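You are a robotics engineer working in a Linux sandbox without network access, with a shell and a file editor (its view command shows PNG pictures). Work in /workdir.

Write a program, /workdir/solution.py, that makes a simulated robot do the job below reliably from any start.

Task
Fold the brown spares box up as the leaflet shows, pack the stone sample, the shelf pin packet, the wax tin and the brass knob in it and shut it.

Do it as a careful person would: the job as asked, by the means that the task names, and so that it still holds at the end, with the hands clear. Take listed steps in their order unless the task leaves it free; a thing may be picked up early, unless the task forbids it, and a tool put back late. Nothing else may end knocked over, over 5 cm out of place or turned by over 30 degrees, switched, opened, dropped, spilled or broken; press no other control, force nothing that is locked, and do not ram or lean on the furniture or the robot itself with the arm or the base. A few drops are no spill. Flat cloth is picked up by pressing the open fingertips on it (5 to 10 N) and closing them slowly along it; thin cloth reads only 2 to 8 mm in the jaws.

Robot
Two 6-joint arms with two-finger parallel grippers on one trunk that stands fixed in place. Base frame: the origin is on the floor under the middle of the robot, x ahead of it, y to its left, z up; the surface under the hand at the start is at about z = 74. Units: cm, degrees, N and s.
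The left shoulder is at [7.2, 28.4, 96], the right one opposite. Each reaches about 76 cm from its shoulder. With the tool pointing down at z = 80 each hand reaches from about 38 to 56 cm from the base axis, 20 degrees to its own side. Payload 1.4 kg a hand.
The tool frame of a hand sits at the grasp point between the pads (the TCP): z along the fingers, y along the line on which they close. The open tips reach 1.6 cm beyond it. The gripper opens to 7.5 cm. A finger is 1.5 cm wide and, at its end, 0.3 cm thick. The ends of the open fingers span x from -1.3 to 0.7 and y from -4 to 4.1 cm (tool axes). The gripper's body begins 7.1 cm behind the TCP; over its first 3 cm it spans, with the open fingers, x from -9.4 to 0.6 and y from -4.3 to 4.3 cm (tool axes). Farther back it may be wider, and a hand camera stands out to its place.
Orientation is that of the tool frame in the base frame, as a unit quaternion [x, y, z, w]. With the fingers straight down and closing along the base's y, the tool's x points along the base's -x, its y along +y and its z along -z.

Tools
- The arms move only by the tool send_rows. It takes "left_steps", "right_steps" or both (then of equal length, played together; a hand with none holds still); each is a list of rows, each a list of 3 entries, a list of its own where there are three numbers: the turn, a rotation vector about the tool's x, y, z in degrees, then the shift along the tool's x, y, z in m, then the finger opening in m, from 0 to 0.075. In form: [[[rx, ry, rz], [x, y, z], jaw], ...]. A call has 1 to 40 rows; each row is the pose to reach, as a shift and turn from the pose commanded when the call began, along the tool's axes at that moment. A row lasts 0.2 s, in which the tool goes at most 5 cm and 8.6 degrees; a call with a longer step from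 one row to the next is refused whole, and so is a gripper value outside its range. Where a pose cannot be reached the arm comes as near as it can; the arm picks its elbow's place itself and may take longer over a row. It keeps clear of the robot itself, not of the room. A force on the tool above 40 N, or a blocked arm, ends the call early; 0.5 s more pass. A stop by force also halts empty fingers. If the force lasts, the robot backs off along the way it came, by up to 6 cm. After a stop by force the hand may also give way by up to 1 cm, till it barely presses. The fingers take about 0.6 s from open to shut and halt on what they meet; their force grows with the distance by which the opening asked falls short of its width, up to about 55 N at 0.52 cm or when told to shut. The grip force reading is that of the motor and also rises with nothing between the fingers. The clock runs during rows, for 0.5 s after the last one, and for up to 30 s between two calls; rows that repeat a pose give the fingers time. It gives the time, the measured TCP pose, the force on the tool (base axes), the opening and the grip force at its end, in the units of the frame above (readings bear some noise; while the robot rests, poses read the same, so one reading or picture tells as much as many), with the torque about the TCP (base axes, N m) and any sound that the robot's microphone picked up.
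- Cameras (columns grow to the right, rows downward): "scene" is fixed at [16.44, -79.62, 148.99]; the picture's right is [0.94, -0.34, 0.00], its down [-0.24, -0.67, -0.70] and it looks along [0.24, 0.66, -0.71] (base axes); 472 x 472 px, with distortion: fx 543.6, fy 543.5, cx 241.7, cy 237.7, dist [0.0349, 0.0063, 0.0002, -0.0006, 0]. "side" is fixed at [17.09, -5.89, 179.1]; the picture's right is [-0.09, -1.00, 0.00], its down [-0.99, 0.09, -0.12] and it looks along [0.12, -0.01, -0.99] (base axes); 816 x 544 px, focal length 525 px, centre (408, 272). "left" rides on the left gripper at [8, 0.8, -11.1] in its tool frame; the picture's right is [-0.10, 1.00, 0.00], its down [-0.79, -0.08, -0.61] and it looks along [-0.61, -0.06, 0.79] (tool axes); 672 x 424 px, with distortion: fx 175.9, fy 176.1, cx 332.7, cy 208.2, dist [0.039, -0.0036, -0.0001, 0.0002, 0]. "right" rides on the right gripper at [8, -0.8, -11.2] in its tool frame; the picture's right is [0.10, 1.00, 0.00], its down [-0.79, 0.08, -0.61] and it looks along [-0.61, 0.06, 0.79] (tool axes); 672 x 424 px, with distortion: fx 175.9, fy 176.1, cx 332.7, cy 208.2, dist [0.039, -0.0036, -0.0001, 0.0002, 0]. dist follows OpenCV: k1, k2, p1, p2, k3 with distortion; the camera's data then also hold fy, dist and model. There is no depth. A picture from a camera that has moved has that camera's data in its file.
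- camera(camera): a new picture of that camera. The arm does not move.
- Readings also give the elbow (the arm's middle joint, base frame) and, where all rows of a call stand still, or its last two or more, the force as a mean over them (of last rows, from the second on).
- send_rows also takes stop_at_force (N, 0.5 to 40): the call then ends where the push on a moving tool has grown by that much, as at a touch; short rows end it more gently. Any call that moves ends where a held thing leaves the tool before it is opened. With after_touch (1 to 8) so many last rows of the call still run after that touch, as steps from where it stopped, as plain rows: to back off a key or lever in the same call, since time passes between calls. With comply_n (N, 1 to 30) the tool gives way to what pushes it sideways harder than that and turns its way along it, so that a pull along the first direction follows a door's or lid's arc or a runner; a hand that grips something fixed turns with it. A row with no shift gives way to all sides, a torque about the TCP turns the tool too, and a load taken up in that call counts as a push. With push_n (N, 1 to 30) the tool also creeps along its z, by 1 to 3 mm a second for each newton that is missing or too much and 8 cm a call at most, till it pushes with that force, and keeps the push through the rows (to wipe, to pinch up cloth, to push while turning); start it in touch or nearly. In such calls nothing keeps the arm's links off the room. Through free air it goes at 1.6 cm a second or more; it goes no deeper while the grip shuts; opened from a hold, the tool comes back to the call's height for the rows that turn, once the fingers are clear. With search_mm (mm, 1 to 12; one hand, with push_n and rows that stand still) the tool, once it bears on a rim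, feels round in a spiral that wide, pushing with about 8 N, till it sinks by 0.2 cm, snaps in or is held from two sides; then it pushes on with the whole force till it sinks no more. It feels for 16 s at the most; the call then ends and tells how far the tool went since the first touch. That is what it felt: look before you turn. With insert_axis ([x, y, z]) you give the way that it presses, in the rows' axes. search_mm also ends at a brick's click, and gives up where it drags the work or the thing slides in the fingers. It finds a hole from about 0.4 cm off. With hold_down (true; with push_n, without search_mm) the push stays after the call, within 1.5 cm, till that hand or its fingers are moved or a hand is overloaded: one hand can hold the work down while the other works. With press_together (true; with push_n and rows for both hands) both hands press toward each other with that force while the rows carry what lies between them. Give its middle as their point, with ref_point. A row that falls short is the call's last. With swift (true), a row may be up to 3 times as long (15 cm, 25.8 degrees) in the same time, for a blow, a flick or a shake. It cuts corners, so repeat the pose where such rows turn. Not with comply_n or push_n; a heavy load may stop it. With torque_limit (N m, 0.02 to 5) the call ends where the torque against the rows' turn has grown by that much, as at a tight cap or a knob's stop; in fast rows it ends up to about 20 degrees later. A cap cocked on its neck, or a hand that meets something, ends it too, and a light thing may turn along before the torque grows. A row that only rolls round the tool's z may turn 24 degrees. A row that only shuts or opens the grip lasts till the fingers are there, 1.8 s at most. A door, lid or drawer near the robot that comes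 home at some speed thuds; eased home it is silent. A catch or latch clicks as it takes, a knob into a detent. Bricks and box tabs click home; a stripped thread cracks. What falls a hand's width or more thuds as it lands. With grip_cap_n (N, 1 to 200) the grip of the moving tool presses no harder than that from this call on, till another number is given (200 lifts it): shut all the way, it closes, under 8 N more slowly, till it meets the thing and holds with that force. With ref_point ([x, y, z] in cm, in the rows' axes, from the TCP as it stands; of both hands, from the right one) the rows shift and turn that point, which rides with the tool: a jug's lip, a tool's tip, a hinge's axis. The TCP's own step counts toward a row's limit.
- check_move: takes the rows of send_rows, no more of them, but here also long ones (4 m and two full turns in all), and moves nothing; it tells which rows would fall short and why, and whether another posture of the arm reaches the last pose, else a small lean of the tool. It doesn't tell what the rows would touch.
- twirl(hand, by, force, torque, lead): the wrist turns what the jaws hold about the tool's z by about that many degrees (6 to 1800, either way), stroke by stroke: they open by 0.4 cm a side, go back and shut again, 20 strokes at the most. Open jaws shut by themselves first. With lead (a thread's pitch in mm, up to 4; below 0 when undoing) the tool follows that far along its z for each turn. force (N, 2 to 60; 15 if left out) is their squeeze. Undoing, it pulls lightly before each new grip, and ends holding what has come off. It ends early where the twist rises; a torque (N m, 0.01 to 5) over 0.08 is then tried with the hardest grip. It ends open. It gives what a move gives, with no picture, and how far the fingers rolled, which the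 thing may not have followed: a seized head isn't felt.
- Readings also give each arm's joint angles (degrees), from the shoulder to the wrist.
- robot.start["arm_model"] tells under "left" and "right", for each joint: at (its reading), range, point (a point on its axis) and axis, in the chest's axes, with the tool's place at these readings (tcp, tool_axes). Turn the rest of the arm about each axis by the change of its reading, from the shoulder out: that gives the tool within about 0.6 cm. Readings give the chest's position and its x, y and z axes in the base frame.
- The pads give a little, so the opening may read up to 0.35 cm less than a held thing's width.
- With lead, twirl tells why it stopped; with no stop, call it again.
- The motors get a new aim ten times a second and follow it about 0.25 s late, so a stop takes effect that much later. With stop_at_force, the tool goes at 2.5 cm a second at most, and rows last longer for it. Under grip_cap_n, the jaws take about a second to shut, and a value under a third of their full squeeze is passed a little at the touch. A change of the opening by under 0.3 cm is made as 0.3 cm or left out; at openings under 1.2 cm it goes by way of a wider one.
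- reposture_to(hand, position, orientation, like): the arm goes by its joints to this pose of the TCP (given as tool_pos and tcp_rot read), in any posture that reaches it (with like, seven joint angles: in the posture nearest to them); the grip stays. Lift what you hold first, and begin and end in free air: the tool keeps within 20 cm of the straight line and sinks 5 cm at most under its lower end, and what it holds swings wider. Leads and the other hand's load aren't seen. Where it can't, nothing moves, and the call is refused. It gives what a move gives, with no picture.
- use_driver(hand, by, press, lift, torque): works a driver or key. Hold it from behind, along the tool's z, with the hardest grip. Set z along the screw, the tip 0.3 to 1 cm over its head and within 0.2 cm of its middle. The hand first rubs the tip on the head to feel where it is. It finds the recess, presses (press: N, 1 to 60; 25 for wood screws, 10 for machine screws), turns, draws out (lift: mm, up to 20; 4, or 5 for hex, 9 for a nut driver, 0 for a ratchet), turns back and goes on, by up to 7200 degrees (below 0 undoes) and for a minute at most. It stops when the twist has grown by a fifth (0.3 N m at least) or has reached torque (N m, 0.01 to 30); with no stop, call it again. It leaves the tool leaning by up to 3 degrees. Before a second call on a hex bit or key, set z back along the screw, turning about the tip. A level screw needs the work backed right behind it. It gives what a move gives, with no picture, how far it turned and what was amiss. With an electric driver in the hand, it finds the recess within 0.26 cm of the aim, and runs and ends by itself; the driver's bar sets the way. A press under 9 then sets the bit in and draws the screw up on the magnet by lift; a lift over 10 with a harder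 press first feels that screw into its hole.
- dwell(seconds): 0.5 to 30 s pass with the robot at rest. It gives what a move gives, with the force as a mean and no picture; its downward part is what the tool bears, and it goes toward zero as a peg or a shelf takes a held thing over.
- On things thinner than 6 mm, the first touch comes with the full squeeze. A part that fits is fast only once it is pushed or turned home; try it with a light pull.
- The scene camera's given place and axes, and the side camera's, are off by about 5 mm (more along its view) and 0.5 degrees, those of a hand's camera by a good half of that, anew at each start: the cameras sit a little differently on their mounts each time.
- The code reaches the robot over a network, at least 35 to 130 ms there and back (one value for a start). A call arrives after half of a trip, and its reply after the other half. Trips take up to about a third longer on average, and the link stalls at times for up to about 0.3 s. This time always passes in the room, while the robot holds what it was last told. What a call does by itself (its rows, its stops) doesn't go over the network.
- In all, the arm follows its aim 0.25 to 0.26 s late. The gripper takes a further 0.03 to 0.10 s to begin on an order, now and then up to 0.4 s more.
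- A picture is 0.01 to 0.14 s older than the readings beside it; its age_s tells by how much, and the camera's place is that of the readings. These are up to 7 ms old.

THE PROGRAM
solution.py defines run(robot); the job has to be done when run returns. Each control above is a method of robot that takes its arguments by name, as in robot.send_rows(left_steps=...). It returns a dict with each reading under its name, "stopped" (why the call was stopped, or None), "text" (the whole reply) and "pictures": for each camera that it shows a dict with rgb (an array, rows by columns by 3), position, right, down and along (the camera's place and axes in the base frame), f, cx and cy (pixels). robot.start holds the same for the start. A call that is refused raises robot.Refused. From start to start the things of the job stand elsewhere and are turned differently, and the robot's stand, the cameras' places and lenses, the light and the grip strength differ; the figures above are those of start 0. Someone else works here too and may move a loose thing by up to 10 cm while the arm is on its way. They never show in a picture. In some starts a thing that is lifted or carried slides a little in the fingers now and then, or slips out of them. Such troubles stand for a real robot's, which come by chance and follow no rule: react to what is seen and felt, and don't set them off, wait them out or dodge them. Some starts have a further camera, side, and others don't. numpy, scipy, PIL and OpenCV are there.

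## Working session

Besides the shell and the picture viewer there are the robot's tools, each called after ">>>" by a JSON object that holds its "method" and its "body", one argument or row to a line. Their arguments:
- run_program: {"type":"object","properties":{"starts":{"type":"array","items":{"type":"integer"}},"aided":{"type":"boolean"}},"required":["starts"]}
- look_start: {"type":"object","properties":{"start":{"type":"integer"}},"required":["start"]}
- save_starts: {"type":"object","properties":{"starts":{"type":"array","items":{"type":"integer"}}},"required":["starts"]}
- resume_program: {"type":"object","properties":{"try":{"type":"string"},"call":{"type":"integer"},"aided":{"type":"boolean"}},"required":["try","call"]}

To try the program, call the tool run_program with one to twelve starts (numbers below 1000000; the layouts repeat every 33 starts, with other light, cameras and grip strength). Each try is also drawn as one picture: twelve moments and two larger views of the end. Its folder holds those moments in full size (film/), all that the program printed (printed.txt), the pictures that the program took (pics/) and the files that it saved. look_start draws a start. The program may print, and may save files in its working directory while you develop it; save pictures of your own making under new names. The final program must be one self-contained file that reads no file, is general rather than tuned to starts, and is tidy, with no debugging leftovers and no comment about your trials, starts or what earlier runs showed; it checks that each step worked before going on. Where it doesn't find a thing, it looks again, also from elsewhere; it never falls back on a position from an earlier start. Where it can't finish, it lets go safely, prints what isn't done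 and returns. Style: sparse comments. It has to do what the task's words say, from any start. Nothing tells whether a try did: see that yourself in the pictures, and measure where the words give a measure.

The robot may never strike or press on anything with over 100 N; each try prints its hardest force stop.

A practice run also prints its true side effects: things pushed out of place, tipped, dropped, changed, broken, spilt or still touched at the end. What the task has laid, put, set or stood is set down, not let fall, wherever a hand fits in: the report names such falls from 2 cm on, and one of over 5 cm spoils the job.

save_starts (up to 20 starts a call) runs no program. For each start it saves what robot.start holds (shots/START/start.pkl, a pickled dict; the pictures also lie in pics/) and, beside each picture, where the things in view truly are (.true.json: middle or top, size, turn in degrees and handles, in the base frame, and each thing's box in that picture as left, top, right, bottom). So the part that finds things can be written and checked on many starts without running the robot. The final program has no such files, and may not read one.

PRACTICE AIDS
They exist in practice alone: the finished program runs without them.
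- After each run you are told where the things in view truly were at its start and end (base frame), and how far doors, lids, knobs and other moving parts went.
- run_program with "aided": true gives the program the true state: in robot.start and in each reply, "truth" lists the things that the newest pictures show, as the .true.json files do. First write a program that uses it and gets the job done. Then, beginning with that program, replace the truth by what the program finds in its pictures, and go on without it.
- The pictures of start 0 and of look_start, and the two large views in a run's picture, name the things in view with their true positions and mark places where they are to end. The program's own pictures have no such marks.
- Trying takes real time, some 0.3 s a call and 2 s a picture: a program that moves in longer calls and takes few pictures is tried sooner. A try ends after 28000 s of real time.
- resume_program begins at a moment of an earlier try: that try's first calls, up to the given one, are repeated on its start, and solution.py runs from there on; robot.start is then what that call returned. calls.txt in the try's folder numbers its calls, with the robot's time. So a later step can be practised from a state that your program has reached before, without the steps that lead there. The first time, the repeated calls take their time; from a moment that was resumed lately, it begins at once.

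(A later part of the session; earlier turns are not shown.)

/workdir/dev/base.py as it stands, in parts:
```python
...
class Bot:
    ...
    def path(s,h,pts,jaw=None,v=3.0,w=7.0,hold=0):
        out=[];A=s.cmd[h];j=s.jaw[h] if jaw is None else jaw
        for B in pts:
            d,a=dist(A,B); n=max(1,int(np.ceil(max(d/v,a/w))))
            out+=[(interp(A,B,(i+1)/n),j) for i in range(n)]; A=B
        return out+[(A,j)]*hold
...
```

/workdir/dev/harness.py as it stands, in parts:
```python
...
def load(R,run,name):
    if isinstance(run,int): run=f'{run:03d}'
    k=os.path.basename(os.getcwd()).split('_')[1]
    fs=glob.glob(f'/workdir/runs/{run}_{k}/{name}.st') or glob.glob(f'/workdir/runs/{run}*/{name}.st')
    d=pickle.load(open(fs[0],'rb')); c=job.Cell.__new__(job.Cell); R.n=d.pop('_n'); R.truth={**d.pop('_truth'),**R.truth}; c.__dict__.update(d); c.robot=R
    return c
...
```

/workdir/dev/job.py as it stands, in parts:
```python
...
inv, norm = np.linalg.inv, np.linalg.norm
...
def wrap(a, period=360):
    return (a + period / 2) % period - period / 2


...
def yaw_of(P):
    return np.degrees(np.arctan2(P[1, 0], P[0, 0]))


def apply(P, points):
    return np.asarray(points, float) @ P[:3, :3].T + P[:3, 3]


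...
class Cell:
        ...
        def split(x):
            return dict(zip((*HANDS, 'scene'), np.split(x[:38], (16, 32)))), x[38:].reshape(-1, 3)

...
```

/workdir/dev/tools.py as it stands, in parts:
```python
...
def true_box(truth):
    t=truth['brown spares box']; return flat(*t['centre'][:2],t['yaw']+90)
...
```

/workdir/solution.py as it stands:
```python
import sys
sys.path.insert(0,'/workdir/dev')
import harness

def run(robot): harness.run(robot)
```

```bash
cd /workdir; cat src/h_lid.py src/z_run.py; cat dev/harness.py; cat B.sh L.sh
```

```text
# ---------------------------------------------------------------- folding the back wall and the lid

LID_X = 6.87
LID_PLACE = flat(38.3, 0, 0)
UPRIGHT = frames({'back': 90})
AT_WING = (15, 25, 35), (-3, 14, 18)
FROM_AFAR = (45, 5, 80), (-1, 21, 9)
AT_FLAP = (45, 18, 70), (-6, 17, 10)
AT_LID = (25, 15, 70), (2, 17, 17)


def as_on(panel, **angles):
    """Carries poses that are meant for the upright lid along with one of its panels."""
    return frames(angles)[panel] @ inv(UPRIGHT[panel])


def lid_frame(cell):
    return cell.box @ as_on('lid', **cell.angles)


def tip_back(cell, attempt, hand):
    """Tips the box onto its back wall, which creases it and lifts the lid off the table."""
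    other, G = OTHER[hand], side_grip(cell, hand, 3, 50, 88)

    def tipped(a, box=WORLD):
        return box @ shift(z=min(a / 25, 0.7)) @ about(ry(a), (6.95, 0, 0)) @ G, 0

    if not cell.reaches({hand: [(drawn_back(G, 8), 4), (G, 4)]}, cell.box):
        keep_in_place(cell, 1)
    if is_cramped(cell):
        hold_out(cell, other, side_grip(cell, other, -1), 40)
        take_card(cell, hand, G)
        let_go(cell, other)
        travel(cell, {other: home(other, OPEN)}, WORLD)
    else:
        travel(cell, {other: home(other, OPEN)}, WORLD)
        take_card(cell, hand, G)
    start, cell.box = cell.box, flat(33, -4, 37)
    cell.move(hand, *[tipped(37 * k ** 0.7, blend(start, cell.box, k)) for k in sweep(0.1, 1, 0.1)], frame=WORLD, speed=1.5)
    cell.move(hand, *[tipped(a) for a in sweep(40, 92, 6.5)])
    cell.wait(4)
    cell.move(hand, *[tipped(a) for a in sweep(92, 35, 8)])
    cell.box = shift(4) @ cell.box
    cell.move(hand, *[tipped(a) for a in sweep(30, 2, 6)], hold=1)
    cell.move(hand, (cell.aim(hand), 3), hold=2)
    cell.move(hand, (raised(cell.aim(hand), 9), 3))
    cell.angles['back'] = 31


def start_back(cell):
    fold_till(cell, {'back': Crease(0, 60, 31, 20), 'lid': Crease(-8, 20, 3)}, tip_back, 'left',
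              stops=[AT_LID, FROM_FRONT])


def raise_lid(cell, hand):
    """Pinches the lid across a wing, stands it up and draws the box square to the robot."""
    g = SIDE[hand]
    G = pinch((-sin(33), -g * cos(33), 0), (1, 0, 0), (18.7, g * 8.5, CARD / 2))

    def grip(slope):
        return frames({'back': slope - 5, 'lid': 5})['lid'] @ G

    slope = cell.angles['back'] + cell.angles['lid']
    take_card(cell, hand, frames(cell.angles)['lid'] @ G, gap=5)
    cell.move(hand, *[(grip(a), 0) for a in sweep(slope + 5, 70, 7)], hold=1)
    cell.box = flat(34, 0, 0)
    cell.move(hand, (grip(90), 0), speed=1.5, spin=4, hold=1)
    cell.settle(hand)
    cell.box = flat(33.4, 0, 0)
    cell.angles.update(back=80, lid=9)


def top_grip(hand):
    return astride(hand, LID_X, 15.6, 0, y=5.5, roll=35)[0]


def check_lid(cell, hand, **more):
    """A look by the free hand while the other holds the lid."""
    return look(cell, {'back': Crease(68, 92), 'lid': Crease(-4, 24), **more}, [AT_WING, AT_LID], [hand])


def hand_over(cell, hand):
    """This hand takes the lid by its top, and the other lets go."""
    for tries_left in 2, 1, 0:
        P = inv(cell.box) @ lid_frame(cell) @ top_grip(hand)
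        try:
            travel(cell, {hand: (drawn_back(P, 10), 4)})
            take_card(cell, hand, P)
            return let_go(cell, OTHER[hand], 3.5, 10)
        except Trouble:
            if not tries_left:
                raise
            let_go(cell, hand, 4, 10)
            check_lid(cell, hand)


def fold_wing(cell, hand):
    """Sweeps the wing round till it lies nearly flat on the lid, so that it springs back to square."""
    g, name = SIDE[hand], hand + ' wing'

    def tip(a, r=3.1):
        return at(ry(-np.interp(a, (60, 150), (0, 20))) @ lean(hand, 45, 0, 90),
                  (LID_X - r * sin(a), g * (9.75 + r * cos(a)), 14), 0)

    for attempt in range(4):
        frame, rest = lid_frame(cell), cell.angles.get(name, 0)
        start = tip(rest - 35, 4)
        travel(cell, {hand: (drawn_back(start[0], 6), 0)}, frame)
        cell.move(hand, start, *[tip(a) for a in sweep(rest - 10, 182 + 4 * attempt, 15)], frame=frame, speed=1)
        cell.settle(hand, 0.7)
        cell.wait(4 + 2 * attempt)
        cell.relax(hand)
        cell.move(hand, *[tip(a) for a in (160, 130, 100, 70)], tip(60, 5), (drawn_back(tip(60, 5)[0], 5), 0),
                  frame=frame, speed=1.5)
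        cell.angles[name] = 90
        if not check_lid(cell, hand, **{name: Crease(-10, 115, 93, 89)}):
            return
    raise Trouble(f'the {name} does not stay folded')


def take_front(cell, hand):
    take_card(cell, hand, astride(hand, -6.65, 2.8, 0, y=6, roll=35)[0], 30, 5, 0.9)


def crease_hinge(cell, hand):
    """With the lid held by its top and the box by its front, bends the lid over the box and brings it back."""
    G = top_grip(hand)

    def grip(back, lid):
        return as_on('lid', back=back, lid=lid) @ G, 0

    cell.box = LID_PLACE
    cell.move(hand, grip(80, 9), speed=1.5, hold=1)
    cell.settle(hand)
    take_front(cell, OTHER[hand])
    cell.relax(hand)
    cell.move(hand, *[grip(93, a) for a in sweep(8, 48, 6.5)])
    cell.wait(3)
    cell.move(hand, grip(91, 38), *[grip(a, 31) for a in sweep(85, 60, 6.5)], hold=1)
    cell.angles.update(back=60, lid=31)


def fold_flap(cell, hand):
    """Slides the fingers up the lid onto the flap and bends it, while the other hand still holds the box."""
    G = astride(hand, LID_X, 19.6, 0, y=3.5, roll=22)[0]

    def grip(back, lid, flap):
        return as_on('flap', back=back, lid=lid, flap=flap) @ G

    shut_on_card(cell, hand, (cell.aim(hand), 1.2), (grip(60, 31, 0), 1.2))
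    cell.move(hand, *[(grip(60 - 25 * k, 31 - 13 * k, 120 * k), 0) for k in sweep(0.1, 1, 0.1)])
    cell.wait(3)
    cell.move(hand, *[(grip(35 + 7 * k, 18 + 7 * k, 120 - 50 * k), 0) for k in sweep(0.25, 1, 0.25)])
    let_go(cell, hand, 2.5, 6)
    let_go(cell, OTHER[hand])
    cell.angles.update(back=34, lid=26, flap=65)


def look_at_lid(cell):
    creases = {'back': Crease(20, 95), 'lid': Crease(0, 100), 'flap': Crease(-10, 120, 65, 45),
               'left wing': Crease(60, 115), 'right wing': Crease(60, 115)}
    return look(cell, creases, [AT_LID, AT_WING])


def put_lid_up(cell):
    try:
        raise_lid(cell, 'left')
    except Trouble:
        withdraw(cell)
        look(cell, {'back': Crease(0, 80), 'lid': Crease(-8, 30)}, [AT_LID, FROM_FRONT])
        raise
    check_lid(cell, 'right')


def put_wing_in(cell, hand):
    hand_over(cell, OTHER[hand])
    fold_wing(cell, hand)


def put_flap_in(cell):
    crease_hinge(cell, 'left')
    fold_flap(cell, 'left')
    if look_at_lid(cell):
        raise Trouble('the flap does not stay folded')


# ---------------------------------------------------------------- packing and shutting

def is_packed(cell, name):
    where = cell.things[name]
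    return where is not None and (abs(apply(inv(cell.box), where[:3, 3])[:2]) < (6, 9)).all()


def free_slot(cell, hand, name):
    """The place in the thing's row that is nearest to this hand and has room for thing and fingertips."""
    (width, length, _), (x, yaw) = THINGS[name].size, THINGS[name].slot
    half = np.array([width / 2 + 0.9, length / 2] if yaw else [length / 2, width / 2 + 0.9])
    taken = [apply(inv(cell.box) @ P, solid(other))[:, :2] for other, P in cell.things.items()
             if other != name and is_packed(cell, other)]

    def room(y):
        return sum(min(0.6, np.maximum(c.min(0) - (x, y) - half, (x, y) - half - c.max(0)).max()) for c in taken)
    return x, max(SIDE[hand] * sweep(5.2, -5.2, 0.4), key=room), yaw


def pack(cell, name):
    if cell.things[name] is None:
        search(cell, [name])
        if is_packed(cell, name):
            return
    hand, G = pick(cell, name)
    x, y, yaw = free_slot(cell, hand, name)
    start, g, height = cell.things[name] @ G, SIDE[hand], G[2, 3] + CARD

    def over(x, y, z, yaw=yaw):
        return cell.box @ pose(lean(hand, 0, 0, yaw), (x, y, height + z))

    beside = over(-3, g * 19, 2.8)
    halfway = pose(over(0, 0, 0, 20)[:3, :3], (raised(start, 2.8)[:3, 3] + beside[:3, 3]) / 2)
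    carry(cell, hand, name, [raised(start, 2.8), halfway, beside], speed=2)
    carry(cell, hand, name, [over(-3, g * 17, 6.8), over(x - 1, y, 6.8), over(x, y, 3)], speed=2, hold=1)
    set_down(cell, hand, name, over(x, y, 0), 0.9, 6)
    cell.move(hand, (over(-2, (y + g * 5) / 2, 8), OPEN), frame=WORLD, hold=1)
    cell.things[name] = spot_near(cell, cell.views([hand]), name, cell.box, 10)
    travel(cell, {hand: home(hand, OPEN)}, WORLD)
    if not is_packed(cell, name):
        raise Trouble(f'the {name} is not seen in the box')


def square_up(cell):
    """Draws the open box back to its place by the front wall, if it has slid or turned."""
    x, y, _, _, _, yaw = difference(LID_PLACE, cell.box)
    if (not -1.2 < x < 1.5 or abs(y) > 3 or abs(yaw) > 6) and cell.angles['back'] < 60:
        hand = 'left' if yaw < 0 else 'right'
        take_front(cell, hand)
        slide_to(cell, hand, LID_PLACE)
        let_go(cell, hand)
        look_at_lid(cell)


def on_lid(hand, back, lid, spot, gap=0.45):
    """The shut fingertips on the outside of the lid."""
    p = apply(frames({'back': back, 'lid': lid})['lid'], (spot, SIDE[hand] * 4.5, -gap))
    return at(lean(hand, 45, -8, 90), p, 0)


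def push_lid(cell, hand, *way):
    cell.move(hand, *way, speed=0.8, hold=1)
    if norm(cell.arms[hand].miss()) > 1.5:
        raise Trouble('the lid jams')


def tuck_flap(cell, hand, depth):
    """Guides the flap's edge in behind the front wall while the other hand pushes the half-shut lid down."""
    pusher = OTHER[hand]

    def tuck(x, z, pitch=30, y=-2):
        return astride(hand, x, z, 0, 0, pitch, y, 50)

    cell.angles.update(back=90, lid=60)
    look(cell, {'lid': Crease(30, 80)}, [AT_FLAP], [hand])
    spot = np.clip(apply(inv(frames(cell.angles)['lid']), cell.tip(pusher))[0], 17.5, 24)
    push_lid(cell, pusher, on_lid(pusher, 90, 60, spot))
    cell.settle(pusher)
    x, _, z = apply(frames({**cell.angles, 'lid': 60})['flap'], (29.85, 0, 0))
    cell.move(hand, tuck(x - 1.5, 11, 20, 13), tuck(x - 1.5, z - 1.6, 20, 8), tuck(x - 1.3, z - 1.6, 25))
    for stop in (x, z - 1.6), ((x + depth) / 2, z / 2 + 2.3), (depth, 6.6):
        cell.arms[hand].trim(0.7, 1.2)
        cell.move(hand, tuck(*stop), speed=0.6)
    cell.settle(hand, 0.7, 1.2)
    cell.move_both({pusher: [on_lid(pusher, 90, a, spot) for a in (72, 77)],
                    hand: [tuck(depth, 6.6), tuck(depth - 0.2, 6.5)]}, speed=0.4, hold=1)
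    cell.settle(pusher, 0.7, 1)
    cell.relax(hand)
    cell.move(hand, tuck(-7.8, 7.2), tuck(-8, 12, 15, 14))
    push_lid(cell, pusher, on_lid(pusher, 90, 84, spot))
    return spot


def bring_lid_down(cell, hand):
    """Pushes the lid over till it is half shut, has the flap tucked in, and presses the lid home."""
    rest = min(cell.angles['lid'], 42)
    low = np.interp(rest, (33, 42), (18.6, 16.5))
    push_lid(cell, hand, on_lid(hand, 65, rest + 8, low), on_lid(hand, 78, rest + 13, low + 0.8),
             on_lid(hand, 90, rest + 17, low + 1.6), on_lid(hand, 90, 59, 20))
    for depth in -5.5, -5.2, -4.9:
        try:
            spot = tuck_flap(cell, OTHER[hand], depth)
            push_lid(cell, hand, on_lid(hand, 90, 95, spot))
            cell.wait(5)
            cell.relax(hand)
            return cell.move(hand, on_lid(hand, 90, 90, spot, 10))
        except Trouble as trouble:
            print(trouble)
            cell.relax(hand)
            cell.move(hand, on_lid(hand, 90, 59, 20), speed=0.8, hold=1)
    raise Trouble('the flap does not go in')


def shut_lid(cell, attempt, hand):
    """One hand comes in behind the lid and shuts it; if it can't, it lets the lid back gently."""
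    def behind(y):
        x, _, z = apply(frames(cell.angles)['lid'], (25.35, 0, 0))
        return at(lean(hand, 45, 12, 90), (x + 2.4, SIDE[hand] * y, z - 1.6), 0)

    square_up(cell)
    travel(cell, {hand: behind(16), OTHER[hand]: astride(OTHER[hand], -8, 12, 0, 0, 15, 18, 50)})
    cell.move(hand, behind(5.5), speed=2)
    try:
        bring_lid_down(cell, hand)
    except Trouble:
        cell.move(hand, *[on_lid(hand, back, 42, 20) for back in (85, 65, 45, 30)], speed=1)
        raise
    cell.wait(3)


def shut(cell):
    look_at_lid(cell)
    creases = {'back': Crease(20, 95, 88, 80), 'lid': Crease(10, 100, 93, 86), 'flap': Crease(0, 110, 87)}
    fold_till(cell, creases, shut_lid, 'left', stops=[FROM_AFAR, AT_LID, AT_WING])


# ---------------------------------------------------------------- the job

Step = namedtuple('Step', 'title tries action arguments')
STEPS = [Step(title, tries, action, arguments) for title, tries, action, *arguments in (
    ('find the flat box', 2, survey),
    ('clear the table round it', 4, clear_table),
    ('lay it out', 2, lay_out),
    ('measure it', 2, close_look),
    ('fold the right side up', 1, put_side_up, 'right'),
    ('fold the left side up', 1, put_side_up, 'left'),
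    ('fold the back ears in', 1, put_back_ears_in),
    ('fold the left ears in', 1, put_ears_in, 'left'),
    ('fold the right ears in', 1, put_ears_in, 'right'),
    ('crease the front wall', 1, start_front),
    ('crease the inner wall', 1, start_inner),
    ('put the front wall up and latch the inner wall', 1, put_front_up),
    ('crease the back wall', 1, start_back),
    ('put the back wall up', 3, put_lid_up),
    ('fold the left wing', 1, put_wing_in, 'left'),
    ('fold the right wing', 1, put_wing_in, 'right'),
    ('fold the flap', 1, put_flap_in),
    *[(f'pack the {name}', 4, pack, name) for name in THINGS],
    ('shut the lid', 1, shut))]


def release(cell, hand):
    """Opens the fingers, after lowering a thing that they hold till it rests."""
    arm = cell.arms[hand]
    arm.resync()
    if arm.jaw == 0 and arm.width > 1:
        with suppress(Trouble):
            cell.move(hand, (raised(arm.aim, TABLE + 1 - arm.aim[2, 3]), 0), frame=WORLD, speed=0.5, stop_at_force=8)
    cell.move(hand, (arm.aim, min(arm.width + 2.5, OPEN)), frame=WORLD, jaw_speed=0.7, hold=1, grip_cap_n=200)


def retreat(cell, hand):
    P, g = cell.arms[hand].aim, SIDE[hand]
    rest = pose(lean(hand, 10, 0, 45), (33, g * 27, TABLE + 18))
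    ways = [[(Q, None) for Q in (out, shift(0, g * aside, max(0, TABLE + top - out[2, 3])) @ out, rest)]
            for top, aside in ((14, 3), (9, 6), (0, 0)) for out in [drawn_back(P, d) for d in (8, 5, 2, 0)]]
    way = next((way for way in ways if cell.reaches({hand: way})), None)
    if way:
        cell.move(hand, *way, frame=WORLD, speed=2)
    cell.jump(hand, rest)


def withdraw(cell):
    """Lets go and brings both hands clear of the box."""
    cell.relax(*HANDS)
    for action in release, retreat:
        for hand in sorted(HANDS, key=lambda h: -cell.arms[h].aim[2, 3]):
            with suppress(Trouble):
                action(cell, hand)


def carry_out(cell, step):
    for tries_left in reversed(range(step.tries)):
        try:
            return step.action(cell, *step.arguments)
        except Trouble as trouble:
            print(f'{step.title}: {trouble}')
            withdraw(cell)
            if not tries_left:
                raise


def run(robot):
    cell = Cell(robot)
    for k, step in enumerate(STEPS):
        try:
            carry_out(cell, step)
        except Trouble:
            print('Not done: ' + '; '.join(step.title for step in STEPS[k:]) + '.')
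            return
    withdraw(cell)
    print('The box is folded, packed and shut.')
# dev harness: logs against the truth, saves shots and states, resumes
import sys,pickle,glob,time,traceback,inspect,numpy as np,os
sys.path.insert(0,'/workdir/dev')
import job
from tools import *
from scipy.spatial import cKDTree
LABELS='survey clear lay close sideR sideL room earsL earsR tip crease roll back up wingL wingR flap stone pin wax brass shut'.split()
LOG=None; PROXY=[]
def log(*a):
    print(*a,file=LOG,flush=True)
class Proxy:
    def __init__(s,r): s.r=r; s.n=0; s.truth={}; s.shown={}; s.t=0; s.start=r.start; s.Refused=r.Refused; s.take(r.start,False); s.pic=None
    def take(s,r,say=True):
        for t in r.get('truth') or []: s.truth[t['name'].replace('brown spares box ','')]=t
        s.t=r.get('t',s.t)
        if say:
            for l in r.get('text','').split('\n'):
                if 'out of reach' in l or l and not l.startswith(('left','right','chest','t:','taken','stopped: N','picture','stops so far','hardest press')): log('   >>',l[:230])
        if r.get('pictures'): s.pic=r['pictures']
        return r
    def __getattr__(s,k):
        f=getattr(s.r,k)
        def g(*a,**kw): s.n+=1; return s.take(f(*a,**kw))
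        return g
def where():
    for f in inspect.stack(0)[2:]:
        if f.filename.endswith(('job.py','exp.py')) and f.function not in ('move','carry','settle','reaches','move_both','go','views','shoot','<listcomp>','<dictcomp>','<lambda>','locate','tour','look','measure','travel','press','take_card','let_go','shut_on_card'): return f'{f.function}:{f.lineno}'
    return '?'
def true_str(c,every=False):
    T=c.robot.truth
    if 'brown spares box' not in T: return ''
    t=T['brown spares box']; A=true_angles(T); old=c.robot.shown
    ch=[n for n in A if (abs(A[n])>2 if every else abs(A[n]-old.get(n,0))>=2)]
    c.robot.shown={**old,**{n:A[n] for n in ch}}
    return f"| {t['centre'][0]},{t['centre'][1]},{wrap(t['yaw']+90):.0f}"+(f" t{t['tilt']}" if t['tilt'] else '')+' '+fmt(A,ch)
def v1(v): return ','.join(f'{x:.1f}' for x in v)
def pts(P,jaw):
    import arm as old
    return apply(P,old.grip_pts(round(jaw*2)/2)[0])
def patch():
    C=job.Cell; mb=C.move_both; sh=C.shoot; pl=C.plan; wt=C.wait
    def plan(c,ways,*a):
        rows=pl(c,ways,*a); gap=99; low=99
        if a[1]==10: return rows
        for r in rows[::2]+rows[-1:]:
            P={h:(r[h][0],r[h][2]) if h in r else (c.arms[h].aim,c.arms[h].jaw) for h in HANDS}
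            W={h:pts(*P[h]) for h in HANDS}; gap=min(gap,cKDTree(W['left']).query(W['right'])[0].min()); low=min(low,*[W[h][:,2].min()-74 for h in r])
        if gap<2.5: log('   NEAR',where(),round(gap,1))
        if low<-1.3: log('   TABLE',where(),round(low,1))
        return rows
    def move_both(c,ways,*a,**k):
        try: mb(c,ways,*a,**k)
        finally:
            R=c.box[:3,:3].T
            if not any(f.function=='tour' for f in inspect.stack(0)[:3]):
                log(f'{c.robot.n} {where()}',*[f"{h[0].upper()} {v1(c.tip(h))} e{v1(-R@c.arms[h].miss())} w{c.arms[h].width:.2f} F{(R@c.arms[h].force).round().astype(int)}" for h in ways],true_str(c))
    def wait(c,s): wt(c,s); log(f'{c.robot.n} wait {s}',true_str(c))
    def shoot(c,cam):
        s=sh(c,cam); R=c.robot; s.view.n=R.n
        pickle.dump(dict(p=R.pic[cam],cam=cam,shot=s._replace(view=None),camera=s.view.camera,white=s.view.white,arms=c.arms,box=c.box,angles=c.angles,truth=dict(R.truth),where=where()),open(f'p{R.n:03d}.pkl','wb'))
        return s
    C.plan=plan; C.move_both=move_both; C.shoot=shoot; C.wait=wait
    job.print=lambda *a:log('TROUBLE',*a)
    lo=job.locate
    def locate(c,*a,**k):
        r=lo(c,*a,**k); compare(c,where(),list(a[1]),r); return r
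    job.locate=locate
    ft=job.find_thing
    def find_thing(v,n,*a):
        r=ft(v,n,*a); t=PROXY[0].truth.get(n) if PROXY else None
        log('   THING',n.split()[-1],None if r is None else f'{v1(r[:2,3])},{yaw_of(r):.0f}',*([] if t is None or r is None else ['err',v1(r[:2,3]-t['centre'][:2]),0 if THINGS[n].round else round(wrap(yaw_of(r)-t['yaw']-90,180))]))
        return r
    job.find_thing=find_thing
def compare(c,tag,names=(),sup=None):
    T=c.robot.truth; s=f'{c.robot.n} SEEN {tag} {v1(c.box[:2,3])},{yaw_of(c.box):.1f}'
    A={}
    if 'brown spares box' in T:
        D=inv(true_box(T))@c.box; A=true_angles(T); s+=f' err {v1(D[:2,3])},{yaw_of(D):.1f}'
    if isinstance(sup,dict): g=sum(sup.values()); s+=f' sup {g[0]:.0f}/{g[1]:.0f}'
    log(s,*[f"{short(n)}:{c.angles[n]:.0f}[{A.get(n,np.nan):.0f}]"+(f"({sup[n][0]:.0f}/{sup[n][1]:.0f})" if isinstance(sup,dict) else '') for n in names])
def save(c,name):
    pickle.dump(dict({k:v for k,v in c.__dict__.items() if k not in('robot','shots')},_n=c.robot.n,_truth=c.robot.truth),open(name+'.st','wb'))
    log(f'STATE {name} call {c.robot.n} t {c.robot.t:.0f}',true_str(c,True))
def load(R,run,name):
    if isinstance(run,int): run=f'{run:03d}'
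    k=os.path.basename(os.getcwd()).split('_')[1]
    fs=glob.glob(f'/workdir/runs/{run}_{k}/{name}.st') or glob.glob(f'/workdir/runs/{run}*/{name}.st')
    d=pickle.load(open(fs[0],'rb')); c=job.Cell.__new__(job.Cell); R.n=d.pop('_n'); R.truth={**d.pop('_truth'),**R.truth}; c.__dict__.update(d); c.robot=R
    return c
def run(robot,first=None,last=None,resume=None,exp=None):
    global LOG
    LOG=open('log.txt','w'); patch(); R=Proxy(robot); PROXY.append(R); t0=time.time()
    c=load(R,*resume) if resume else job.Cell(R)
    names=LABELS
    i0=names.index(first) if first else (names.index(resume[1])+1 if resume and resume[1] in names else 0); i1=names.index(last)+1 if last else len(names)
    try:
        for n,s in list(zip(names,job.STEPS))[i0:i1] if last or not exp else []:
            job.carry_out(c,s); compare(c,n); save(c,n)
        if exp: exp(c); save(c,'exp')
    except Exception as e:
        log(' <- '.join(f'{f.name}:{f.lineno}' for f in traceback.extract_tb(e.__traceback__)[:0:-1]),repr(e)); print('FAILED',repr(e)[:60]); save(c,'fail')
        try: c.views()
        except Exception: pass
    log(f'END t {R.t:.0f} real {time.time()-t0:.0f} calls {R.n}')
#!/bin/sh
# B.sh run: brief summary
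for d in /workdir/runs/$1*; do echo "== $(basename $d)"; grep -v "stops so far\|hardest press" $d/log.txt | awk '/^STATE/{printf "%s:%s ", $2, $4; s=1; next} /TROUBLE|>>|<-|^END/{ if ($0 ~ /click/) {printf "(click) "; next}; if (s) print ""; s=0; print substr($0,1,150)}'; done
#!/bin/sh
# L.sh run [pattern]: logs of a run
for d in /workdir/runs/$1*; do echo "== $(basename $d)"; grep -v "stops so far\|hardest press" $d/log.txt | grep -E "${2:-.}" | cut -c1-${3:-200}; done
```

```bash
cd /workdir; cp dev/job.py solution.py; grep -v "stops so far\|hardest press" runs/059_start13/log.txt | sed -n '/STATE wingR/,$p' | cut -c1-170 | head -90
```

```text
STATE wingR call 326 t 643 | 35.1,-0.2,0 t1 RBE:89 lid:9 RS:89 LW:96 RW:96 back:78 RFE:90 LBE:89 front:90 top:88 inner:91 LS:89 LFE:90
327 crease_hinge:1728 L 7.8,5.8,15.6 e-0.2,0.3,0.1 w0.11 F[-3  2  0] | 38.5,-0.4,-1 t3 
328 crease_hinge:1729 L 7.9,5.3,15.6 e-0.1,-0.2,0.1 w0.11 F[-6  3 -2] | 38.7,-0.6,-1 t3 
329 take_front:1717 R -6.6,-10.8,9.2 e0.1,-0.3,-0.1 w5.00 F[0 0 2] | 38.7,-0.6,-1 t3 
330 take_front:1717 R -6.4,-5.8,2.7 e0.3,0.2,-0.1 w0.61 F[ 1 -1  3] | 39.4,-0.5,0 t2 lid:4
   >> the right forearm leant on something, up to 34 N
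331 crease_hinge:1732 L -0.6,6.1,12.4 e0.8,0.6,0.7 w0.11 F[ 6 -2  5] | 39.0,0.4,4 t5 flap:-2 lid:60 LW:101 RW:100 top:96 inner:85
332 wait 3 | 39.0,0.4,4 t5 
   >> the right forearm leant on something, up to 20 N
333 crease_hinge:1734 L 9.6,5.5,15.1 e0.3,-0.0,0.3 w0.11 F[-5  0 -2] | 39.6,-0.4,-1 t1 flap:1 RBE:98 lid:30 LW:96 LBE:97
334 fold_flap:1745 L 9.2,3.4,19.0 e-0.0,-0.1,0.1 w0.11 F[-4  3 -1] | 39.5,-0.5,-1 t1 flap:-3 lid:35
335 fold_flap:1746 L 17.9,3.6,13.4 e-0.2,0.1,-0.3 w0.11 F[-1 -2  2] | 39.3,-0.5,-1 flap:113
336 wait 3 | 39.4,-0.4,-1 
337 fold_flap:1748 L 15.5,3.3,16.8 e0.4,-0.2,0.4 w0.11 F[1 0 0] | 39.6,-0.7,-1 t1 flap:69 lid:29
338 fold_flap:1749 L 15.0,3.6,16.3 e-0.1,0.1,-0.1 w2.52 F[ 4 -2  0] | 39.5,-0.7,-1 flap:64
339 fold_flap:1749 L 11.2,5.7,20.2 e0.1,-0.1,0.0 w2.52 F[ 3 -1  0] | 39.5,-0.7,-1 
340 fold_flap:1750 R -6.3,-5.8,2.7 e0.3,0.2,-0.1 w3.02 F[ 0  1 -1] | 39.5,-0.7,-1 inner:83
341 fold_flap:1750 R -6.1,-10.5,9.4 e0.6,0.1,0.1 w3.02 F[-1  0 -2] | 39.5,-0.7,-1 
348 SEEN look_at_lid:1757 38.7,-0.3,-0.5 err -0.8,0.4,0.5 sup 493/590 back:37[77](28/34) lid:31[29](20/20) flap:63[64](63/67) LW:98[96](42/43) RW:97[96](46/51)
348 SEEN flap 38.7,-0.3,-0.5 err -0.8,0.4,0.5
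STATE flap call 348 t 687 | 39.5,-0.7,-1 flap:64 RBE:98 lid:29 RS:90 LW:96 RW:96 back:77 RFE:90 LBE:97 front:90 top:96 inner:83 LS:90 LFE:90
349 approach:1031 L -4.2,39.7,9.5 e-0.1,-0.0,-0.0 w7.49 F[-2 -1  0] | 39.5,-0.7,-1 back:38
   THING sample 34.9,39.8,114 err -1.2,0.7 1
351 pick:1078 L -4.3,40.1,3.4 e-0.1,0.1,-0.1 w7.49 F[1 0 2] | 39.5,-0.7,-1 
   THING sample 34.8,40.0,114 err -1.3,0.9 1
353 pick:1078 L -4.2,40.2,3.1 e0.0,-0.0,-0.0 w7.49 F[0 1 2] | 39.5,-0.7,-1 
354 pick:1081 L -4.4,40.2,0.6 e-0.1,0.0,0.1 w7.49 F[0 0 2] | 39.5,-0.7,-1 
355 pick:1083 L -4.5,40.3,0.5 e-0.2,0.1,-0.0 w4.97 F[ 2 -1  3] | 39.5,-0.7,-1 
356 pack:1815 L -3.3,19.0,3.4 e-0.3,0.0,-0.0 w4.97 F[-2  1 -1] | 39.5,-0.7,-1 
357 pack:1816 L 2.0,5.1,3.5 e-0.1,-0.1,-0.2 w4.97 F[-5  3 -1] | 39.5,-0.7,-1 
358 set_down:1104 L 2.0,5.4,0.9 e-0.1,0.2,0.2 w4.97 F[-1  0  4] | 39.5,-0.7,-1 
359 set_down:1106 L 2.2,5.3,0.7 e0.1,0.1,0.1 w5.87 F[-2  2  1] | 39.5,-0.7,-1 LBE:94
360 set_down:1108 L 2.1,5.4,6.7 e-0.0,0.2,0.0 w5.87 F[ 0  0 -2] | 39.5,-0.7,-1 
361 pack:1818 L -2.0,5.2,8.6 e0.0,0.1,-0.1 w7.49 F[ 3 -2 -1] | 39.5,-0.7,-1 
   THING sample 40.1,5.2,0 err -1.4,0.7 -89
363 pack:1820 L -5.2,25.5,14.9 e-0.2,0.3,-0.1 w7.49 F[ 3 -1  0] | 39.5,-0.7,-1 
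363 SEEN stone 38.7,-0.3,-0.5 err -0.8,0.4,0.5
STATE stone call 363 t 719 | 39.5,-0.7,-1 flap:64 RBE:98 lid:29 RS:90 LW:96 RW:96 back:38 RFE:90 LBE:94 front:90 top:96 inner:83 LS:90 LFE:90
364 approach:1031 L -7.7,30.7,9.4 e0.2,0.3,-0.1 w7.49 F[ 3 -1  0] | 39.5,-0.7,-1 
   THING packet 31.0,30.5,135 err -1.1,0.6 0
366 pick:1078 L -8.1,31.0,3.4 e-0.1,0.3,-0.1 w7.49 F[ 0 -1  2] | 39.5,-0.7,-1 
   THING packet 30.9,30.4,136 err -1.2,0.5 1
368 pick:1078 L -7.9,30.6,3.1 e0.1,-0.1,0.0 w7.49 F[-1  0  2] | 39.5,-0.7,-1 
369 pick:1081 L -8.2,30.5,0.5 e-0.1,-0.1,-0.0 w7.49 F[-3  0  1] | 39.5,-0.7,-1 
370 pick:1083 L -8.1,30.5,0.4 e-0.1,-0.1,-0.1 w5.33 F[0 0 1] | 39.5,-0.7,-1 
371 pack:1815 L -3.0,19.1,3.4 e0.0,0.1,-0.0 w5.33 F[-3  0  0] | 39.5,-0.7,-1 
   NEAR pack:1816 2.3
   >> left hand out of reach, approached as far as the arm can: row 14 (row 14: the arm would meet the other arm; short by 2.5 cm and 1.0 degrees)
372 pack:1816 L -4.4,-1.3,7.5 e0.0,0.0,0.0 w5.33 F[-3  3  0] | 39.5,-0.7,-1 
TROUBLE pack the shelf pin packet: a move was stopped: out of reach
   NEAR release:1950 2.5
373 release:1950 R -3.7,-13.9,17.9 e-0.0,-0.1,0.0 w7.49 F[-1 -1  0] | 39.5,-0.7,-1 
   >> left hand out of reach, approached as far as the arm can: row 1 (row 1: the arm would meet the other arm; short by 0.5 cm and 0.0 degrees)
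374 release:1949 L -4.5,-1.3,7.5 e0.0,0.0,0.0 w5.33 F[-2  2  0] | 39.5,-0.7,-1 
   NEAR release:1950 2.5
375 release:1950 L -4.5,-1.1,7.3 e-0.0,0.2,-0.1 w7.49 F[ 0 -1  2] | 39.5,-0.7,-1 
376 retreat:1960 R -5.5,-27.0,18.0 e-0.1,-0.2,0.0 w7.49 F[-3  1 -1] | 39.5,-0.7,-1 
378 retreat:1960 L -6.5,27.3,18.0 e-0.5,0.1,-0.0 w7.49 F[4 0 0] | 39.5,-0.7,-1 
380 approach:1031 L -8.2,30.6,9.5 e-0.1,0.0,-0.0 w7.49 F[ 0 -1  1] | 39.5,-0.7,-1 
   THING packet None
382 pick:1088 L -8.1,30.7,8.9 e-0.0,0.0,-0.1 w7.49 F[-1  0  1] | 39.5,-0.7,-1 
   THING packet 35.2,-1.2,174 err 0.0,0.4 -5
   >> right hand out of reach, approached as far as the arm can: row 16 (row 16: the arm would meet the other arm; short by 0.7 cm and 1.0 degrees)
387 pull_in:1048 R -4.0,3.7,7.0 e0.0,0.0,0.0 w2.02 F[-2 -3  1] | 39.5,-0.7,-1 
TROUBLE pack the shelf pin packet: a move was stopped: out of reach
388 release:1950 L -6.0,17.3,24.1 e-0.0,-0.0,0.0 w7.49 F[-2  1 -2] | 39.5,-0.7,-1 
389 release:1950 R -3.7,3.9,7.0 e0.2,0.1,0.0 w4.54 F[-1  0  1] | 39.5,-0.7,-1 
390 retreat:1960 L -5.9,27.5,18.0 e0.0,0.3,0.0 w7.49 F[2 1 1] | 39.5,-0.7,-1 
392 retreat:1960 R -5.0,-26.8,18.3 e0.5,-0.1,0.3 w4.54 F[-3  1 -1] | 39.5,-0.7,-1 
394 pull_in:1048 R -4.0,4.2,3.0 e-0.0,-0.2,0.1 w2.02 F[1 0 2] | 39.5,-0.7,-1 
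395 pull_in:1049 R -2.9,-7.4,0.8 e-0.0,0.1,-0.1 w2.02 F[ 2  2 -1] | 39.0,-5.3,3 
396 pull_in:1050 R -2.8,-7.5,9.9 e-0.0,0.1,0.0 w7.49 F[-1  0 -3] | 39.0,-5.2,2 
   THING packet 36.3,-11.5,-178 err 1.3,1.3 0
398 approach:1031 R -2.3,-11.3,9.5 e-0.0,-0.1,0.0 w7.49 F[-4 -2  1] | 39.0,-5.2,2 
   THING packet 35.7,-12.3,5 err 0.7,0.5 3
400 pick:1078 R -2.9,-11.9,3.4 e0.0,0.1,-0.1 w7.49 F[0 1 2] | 39.0,-5.2,2 
   THING packet 36.5,-12.0,5 err 1.5,0.8 3
402 pick:1088 R -2.7,-12.0,9.0 e0.2,0.1,-0.0 w7.49 F[-1  0  0] | 39.0,-5.2,2 
403 approach:1031 R -2.1,-11.9,9.6 e-0.1,-0.1,0.1 w7.49 F[-3 -1  0] | 39.0,-5.2,2 
   THING packet 35.5,-12.4,6 err 0.5,0.4 4
405 pick:1078 R -3.1,-12.3,3.5 e-0.1,-0.1,-0.0 w7.49 F[1 0 0] | 39.0,-5.2,2 
   THING packet None
407 pick:1088 R -2.5,-12.0,8.9 e0.6,0.2,-0.1 w7.49 F[ 0  0 -2] | 39.0,-5.2,2 
   THING packet None
   THING packet 34.5,-12.6,3 err -0.5,0.2 1
416 approach:1031 R -4.2,-12.2,9.5 e-0.1,0.2,-0.0 w7.49 F[ 0 -1  1] | 39.0,-5.2,2 
   THING packet 36.1,-12.1,4 err 1.1,0.7 2
418 pick:1088 R -4.2,-12.2,8.9 e-0.1,0.2,-0.1 w7.49 F[ 0 -1  1] | 39.0,-5.2,2 
419 approach:1031 R -2.6,-11.8,9.5 e-0.2,0.1,0.0 w7.49 F[-4 -2 -1] | 39.0,-5.2,2 
   THING packet 35.8,-12.2,-175 err 0.8,0.6 3
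```

```bash
cd /workdir; grep -v "stops so far\|hardest press" runs/059_start13/log.txt | sed -n '/STATE brass/,$p' | cut -c1-190 | head -34;  ./B.sh 059_start13 | tail -12
```

```text
STATE brass call 476 t 915 | 38.7,1.3,0 flap:64 RBE:86 lid:28 RS:90 LW:96 RW:96 back:35 RFE:90 LBE:94 front:90 top:96 inner:83 LS:90 LFE:90
483 SEEN look_at_lid:1757 37.9,1.8,1.2 err -0.8,0.5,1.2 sup 516/612 back:34[35](29/35) lid:29[28](22/24) flap:63[64](57/60) LW:98[96](36/37) RW:97[96](54/56)
484 shut_lid:1902 L 19.8,16.1,13.1 e0.1,0.1,0.0 w0.00 F[-5  0  0] R -8.1,-18.1,11.8 e-0.1,-0.1,-0.2 w2.99 F[-2  1  1] | 38.7,1.3,0 
485 shut_lid:1903 L 19.8,5.4,13.3 e0.1,-0.1,0.2 w0.00 F[-4  1  0] | 38.7,1.3,0 
486 push_lid:1843 L 0.6,4.5,9.8 e0.1,-0.0,-0.0 w0.00 F[ 4 -1  0] | 38.7,1.3,0 lid:57 back:90
489 SEEN tuck_flap:1856 37.9,1.8,1.3 err -0.8,0.5,1.3 sup 77/91 lid:58[57](16/16)
490 push_lid:1843 L 0.7,4.4,9.6 e0.2,-0.1,0.0 w0.00 F[2 0 1] | 38.7,1.3,0 
491 tuck_flap:1859 L 0.6,4.4,9.6 e0.0,-0.1,0.0 w0.00 F[3 0 0] | 38.7,1.3,0 
492 tuck_flap:1861 R -9.3,2.1,8.1 e0.2,0.1,0.2 w2.09 F[-2 -1  2] | 38.7,1.3,0 
493 tuck_flap:1864 R -8.4,1.8,7.7 e-0.2,-0.2,-0.3 w0.00 F[0 0 2] | 38.7,1.3,0 
494 tuck_flap:1864 R -7.1,2.1,7.1 e-0.2,0.1,0.0 w0.00 F[-3 -2  2] | 38.7,1.3,0 flap:80
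495 tuck_flap:1864 R -5.6,2.2,6.7 e-0.1,0.2,0.1 w0.00 F[-3 -3  1] | 38.7,1.3,0 flap:100
496 tuck_flap:1865 R -5.5,2.1,6.6 e-0.0,0.1,-0.0 w0.00 F[-1  0  2] | 38.7,1.3,0 
497 tuck_flap:1866 L 0.5,4.1,8.0 e0.9,-0.4,0.4 w0.00 F[1 1 6] R -6.1,1.7,5.9 e-0.4,-0.3,-0.6 w0.00 F[0 2 0] | 38.7,1.3,0 flap:104 lid:68
498 tuck_flap:1868 L -0.5,4.4,7.5 e-0.1,-0.1,-0.1 w0.00 F[ 4 -1  0] | 38.7,1.3,0 lid:75
499 tuck_flap:1870 R -7.8,-14.1,12.2 e0.2,-0.1,0.2 w0.00 F[-1  0 -2] | 38.7,1.3,1 flap:99
500 push_lid:1843 L -1.1,4.7,6.5 e-0.5,0.2,-0.2 w0.00 F[-3  3  6] | 38.7,1.3,1 flap:96 lid:82
501 push_lid:1843 L -0.4,3.5,6.2 e0.3,-1.0,1.0 w0.00 F[ 1  0 12] | 38.7,1.3,1 
502 wait 5 | 38.7,1.3,1 
503 bring_lid_down:1887 L -0.4,4.4,15.3 e0.3,-0.1,-0.2 w0.00 F[ 0  0 -2] | 38.7,1.3,1 flap:93 RW:90 LBE:91
504 wait 3 | 38.7,1.3,1 
514 SEEN fold_till:1560 37.9,1.8,1.4 err -0.8,0.5,0.4 sup 388/462 back:89[87](5/5) lid:83[84](120/129) flap:74[93](52/71)
515 shut_lid:1902 L -3.6,16.2,5.6 e-0.1,0.2,-0.1 w0.00 F[-2  0  1] R -8.0,-18.0,12.0 e0.0,0.0,0.0 w2.99 F[-2  1  0] | 38.7,1.3,1 RBE:90 back:87
516 shut_lid:1903 L -3.8,5.7,5.5 e-0.3,0.2,-0.2 w0.00 F[-2  3  1] | 38.8,-2.4,9 
517 push_lid:1843 L 0.6,4.5,9.7 e0.1,-0.0,-0.1 w0.00 F[ 3 -1 -2] | 38.9,-2.9,9 
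520 SEEN tuck_flap:1856 38.2,-2.4,10.0 err -0.6,0.6,1.0 sup 86/105 lid:79[83](32/32)
521 push_lid:1843 L 1.9,4.5,8.8 e-0.1,0.0,-0.0 w0.00 F[-2  2  1] | 38.9,-2.9,9 
522 tuck_flap:1859 L 2.0,4.5,8.8 e-0.0,0.0,0.0 w0.00 F[-2  1  1] | 38.9,-2.9,9 
523 tuck_flap:1861 R -9.2,2.1,7.2 e-0.2,0.1,-0.0 w2.41 F[-2 -1  1] | 38.9,-2.9,9 
524 tuck_flap:1864 R -7.8,1.7,7.0 e-0.1,-0.3,-0.2 w0.00 F[0 0 3] | 38.9,-2.9,9 
525 tuck_flap:1864 R -6.3,2.1,7.1 e0.3,0.1,0.3 w0.00 F[-2 -1  1] | 38.9,-2.9,9 
526 tuck_flap:1864 R -5.7,2.2,6.5 e-0.2,0.2,-0.1 w0.00 F[-3  0  1] | 39.5,-2.8,8 lid:85
527 tuck_flap:1865 R -5.7,2.2,6.5 e-0.2,0.2,-0.1 w0.00 F[-2  1 -2] | 39.5,-2.8,8 
528 tuck_flap:1866 L 1.3,4.5,7.2 e0.1,-0.0,0.0 w0.00 F[1 1 1] R -5.8,2.0,6.5 e-0.1,0.0,-0.0 w0.00 F[ 2  1 -2] | 39.5,-2.8,8 
TROUBLE pack the shelf pin packet: a move was stopped: out of reach
pin:446 wax:461 brass:476 
TROUBLE the right hand cannot reach [ 34.6 -21.3  84.9]
TROUBLE the right hand cannot reach [ 34.6 -21.8  84.9]
TROUBLE the right hand cannot reach [ 34.6 -21.8  84.9]
TROUBLE the flap does not go in
TROUBLE the right hand cannot reach [ 36.9 -25.7  86.4]
TROUBLE the right hand cannot reach [ 36.9 -25.7  86.4]
TROUBLE shut the lid: the lid does not stay folded
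fold_till:1563 <- shut:1915 <- carry_out:1976 Trouble('the lid does not stay folded')
fail:630 
END t 1146 real 2051 calls 633
```

```bash
cd /workdir; grep -n -A8 "^Thing\b\|^THINGS" src/c_vision.py | head -24; cd dev; python3 - <<'E'
import pickle,sys,numpy as np
sys.path.insert(0,'/workdir/dev')
import job
from tools import *
for r in ('059_start13','059_start2','058_start1','057_start3'):
    d=pickle.load(open(f'/workdir/runs/{r}/brass.st','rb'));T=d['_truth']
    B=true_box(T)
    print(r,[(n.split()[-1],apply(inv(B),T[n]['centre']).round(1).tolist(),round(wrap(T[n]['yaw']-yaw_of(B),180))) for n in job.THINGS])
E
```

```text
270:Thing = namedtuple('Thing', 'size round pinch slot')
271:THINGS = {
272-    'stone sample': Thing((5, 7, 1.8), False, (0.5, 4.4, 5.4, 25), (2.1, 90)),
273-    'shelf pin packet': Thing((5.4, 4, 1.8), False, (0.5, 3.4, 5.8, 8), (-3.3, 0)),
274-    'wax tin': Thing((5, 5, 1.9), True, (0.5, 4.4, 5.4, 15), (2.1, 90)),
275-    'brass knob': Thing((3.4, 3.4, 2), True, (1.15, 1.1, 3.6, 20), (-3.3, 0)),
276-}
277-
278-
279-def ramp(x, zero, one):
059_start13 [('sample', [2.5, 5.2, 1.1], -2), ('packet', [-4.2, -7.3, 1.1], -90), ('tin', [2.4, -7.2, 1.1], 84), ('knob', [-2.5, -2.4, 1.2], -10)]
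059_start2 [('sample', [2.0, 5.5, 1.1], 0), ('packet', [-3.2, 5.2, 1.1], -90), ('tin', [1.7, -5.1, 1.1], -24), ('knob', [-3.7, -5.2, 1.2], -54)]
058_start1 [('sample', [2.2, 5.0, 1.1], 0), ('packet', [-3.6, 5.5, 1.1], 89), ('tin', [2.1, -5.3, 1.1], 55), ('knob', [-2.9, -5.4, 1.2], 81)]
057_start3 [('sample', [2.0, 5.7, 1.1], -1), ('packet', [-3.3, 5.3, 1.1], -90), ('tin', [2.3, -5.3, 1.1], 79), ('knob', [-2.9, -5.3, 1.2], 16)]
```

```bash
cd /workdir; ls runs/059_start13/*.pkl | sed -n '70,110p' | xargs -n1 basename | tr '\n' ' '; ls dev/*.py | xargs -n1 basename | tr '\n' ' '; cat dev/tools.py | head -60
```

```text
p238.pkl p239.pkl p264.pkl p265.pkl p267.pkl p268.pkl p269.pkl p281.pkl p282.pkl p284.pkl p285.pkl p286.pkl p293.pkl p295.pkl p296.pkl p308.pkl p310.pkl p311.pkl p323.pkl p325.pkl p326.pkl p343.pkl p344.pkl p346.pkl p347.pkl p348.pkl p350.pkl p352.pkl p362.pkl p365.pkl p367.pkl p381.pkl p384.pkl p385.pkl p386.pkl p397.pkl p399.pkl p401.pkl p404.pkl p406.pkl p409.pkl aid.py arm.py base.py cam.py dry.py dry2.py ed.py exp.py exp_lid.py fake.py flatfit.py harness.py job.py kin.py model.py steps.py t1.py t10.py t11.py t12.py t13.py t14.py t15.py t16.py t17.py t18.py t19.py t2.py t20.py t21.py t22.py t23.py t24.py t25.py t26.py t3.py t4.py t5.py t6.py t7.py t8.py t9.py tools.py truths.py vw.py import sys,pickle,glob,time,numpy as np,cv2
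sys.path.insert(0,'/workdir/dev')
import job
from job import *
np.set_printoptions(precision=2,suppress=True,linewidth=170)
TN={'front wall':'front','wall top':'top','inner wall':'inner','back wall':'back','lid flap':'flap','left lid wing':'left wing','right lid wing':'right wing'}
def true_box(truth):
    t=truth['brown spares box']; return flat(*t['centre'][:2],t['yaw']+90)
def true_angles(truth): return {TN.get(n,n):t['now'] for n,t in truth.items() if 'now' in t}
def short(n): return ''.join(w[0] for w in n.split()).upper() if ' ' in n else n
def fmt(A,names=None): return ' '.join(f'{short(n)}:{A.get(n,0):.0f}' for n in (names if names is not None else A))
def draw(view,pic,box,angles):
    K=np.array([[view.f[0],0,view.centre[0]],[0,view.f[1],view.centre[1]],[0,0,1]])
    im=cv2.undistort(np.ascontiguousarray(pic['rgb'][:,:,::-1]),K,np.array(pic.get('dist',np.zeros(5)),float))
    im[view.known<.5]=im[view.known<.5]//2+np.uint8([40,0,0])
    if box is not None:
        e=visible_edges(view,placed(box,angles))
        for p,r in zip(e.pixel,e.rim): cv2.circle(im,(int(p[0]*16),int(p[1]*16)),16,(0,255,0) if r else (255,255,0),-1,cv2.LINE_AA,4)
    return im
def sheet(ims,cols,out='/workdir/v/a.png',scale=1):
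    h=max(i.shape[0] for i in ims);w=max(i.shape[1] for i in ims)
    ims=[cv2.copyMakeBorder(i,0,h-i.shape[0],0,w-i.shape[1],0) for i in ims]
    while len(ims)%cols: ims.append(np.zeros_like(ims[0]))
    S=np.vstack([np.hstack(ims[i:i+cols]) for i in range(0,len(ims),cols)])
    if scale!=1: S=cv2.resize(S,None,fx=scale,fy=scale,interpolation=cv2.INTER_CUBIC if scale>1 else cv2.INTER_AREA)
    cv2.imwrite(out,S)
def shots(run,pat=None):
    out=[]
    for f in sorted(glob.glob(f'/workdir/runs/{run}*/p[0-9]*.pkl')):
        d=pickle.load(open(f,'rb')); d['file']=f; d['n']=int(f.split('/p')[-1][:-4])
        if pat is None or (d['n'] in pat if not isinstance(pat,str) else d['where'].startswith(pat)): out.append(d)
    return out
def view_of(d,arms=None,scene=None):
    hid=[BEAM]; A=d['arms']
    if arms:
        for h in HANDS: A[h].errors=arms[h].errors
    for h,a in A.items():
        g,l=a.silhouette(); hid+=g if h==d['cam'] else g+l
    s=d['shot']; cam=d['camera']
    if arms: cam=nudged(s.nominal,scene) if d['cam']=='scene' else A[d['cam']].true_camera(s.q,s.reading,s.nominal,A[d['cam']].errors)
    return View(d['p'],cam,hid,d['white'])
def state(run,name): return pickle.load(open(glob.glob(f'/workdir/runs/{run}*/{name}.st')[0],'rb'))
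def show(run,ns,cols=3,scale=.7,model='true'):
    ims=[]
    for d in shots(run,ns):
        v=view_of(d); T=d['truth']
        im=draw(v,d['p'],*((None,0) if not model else (true_box(T),true_angles(T)) if model=='true' else (d['box'],d['angles'])))
        cv2.putText(im,f"{d['file'].split('/')[-2][9:]} {d['n']} {d['where']}",(3,16),0,.55,(0,255,255),1); ims.append(im[:424])
    sheet(ims,cols,scale=scale)
```

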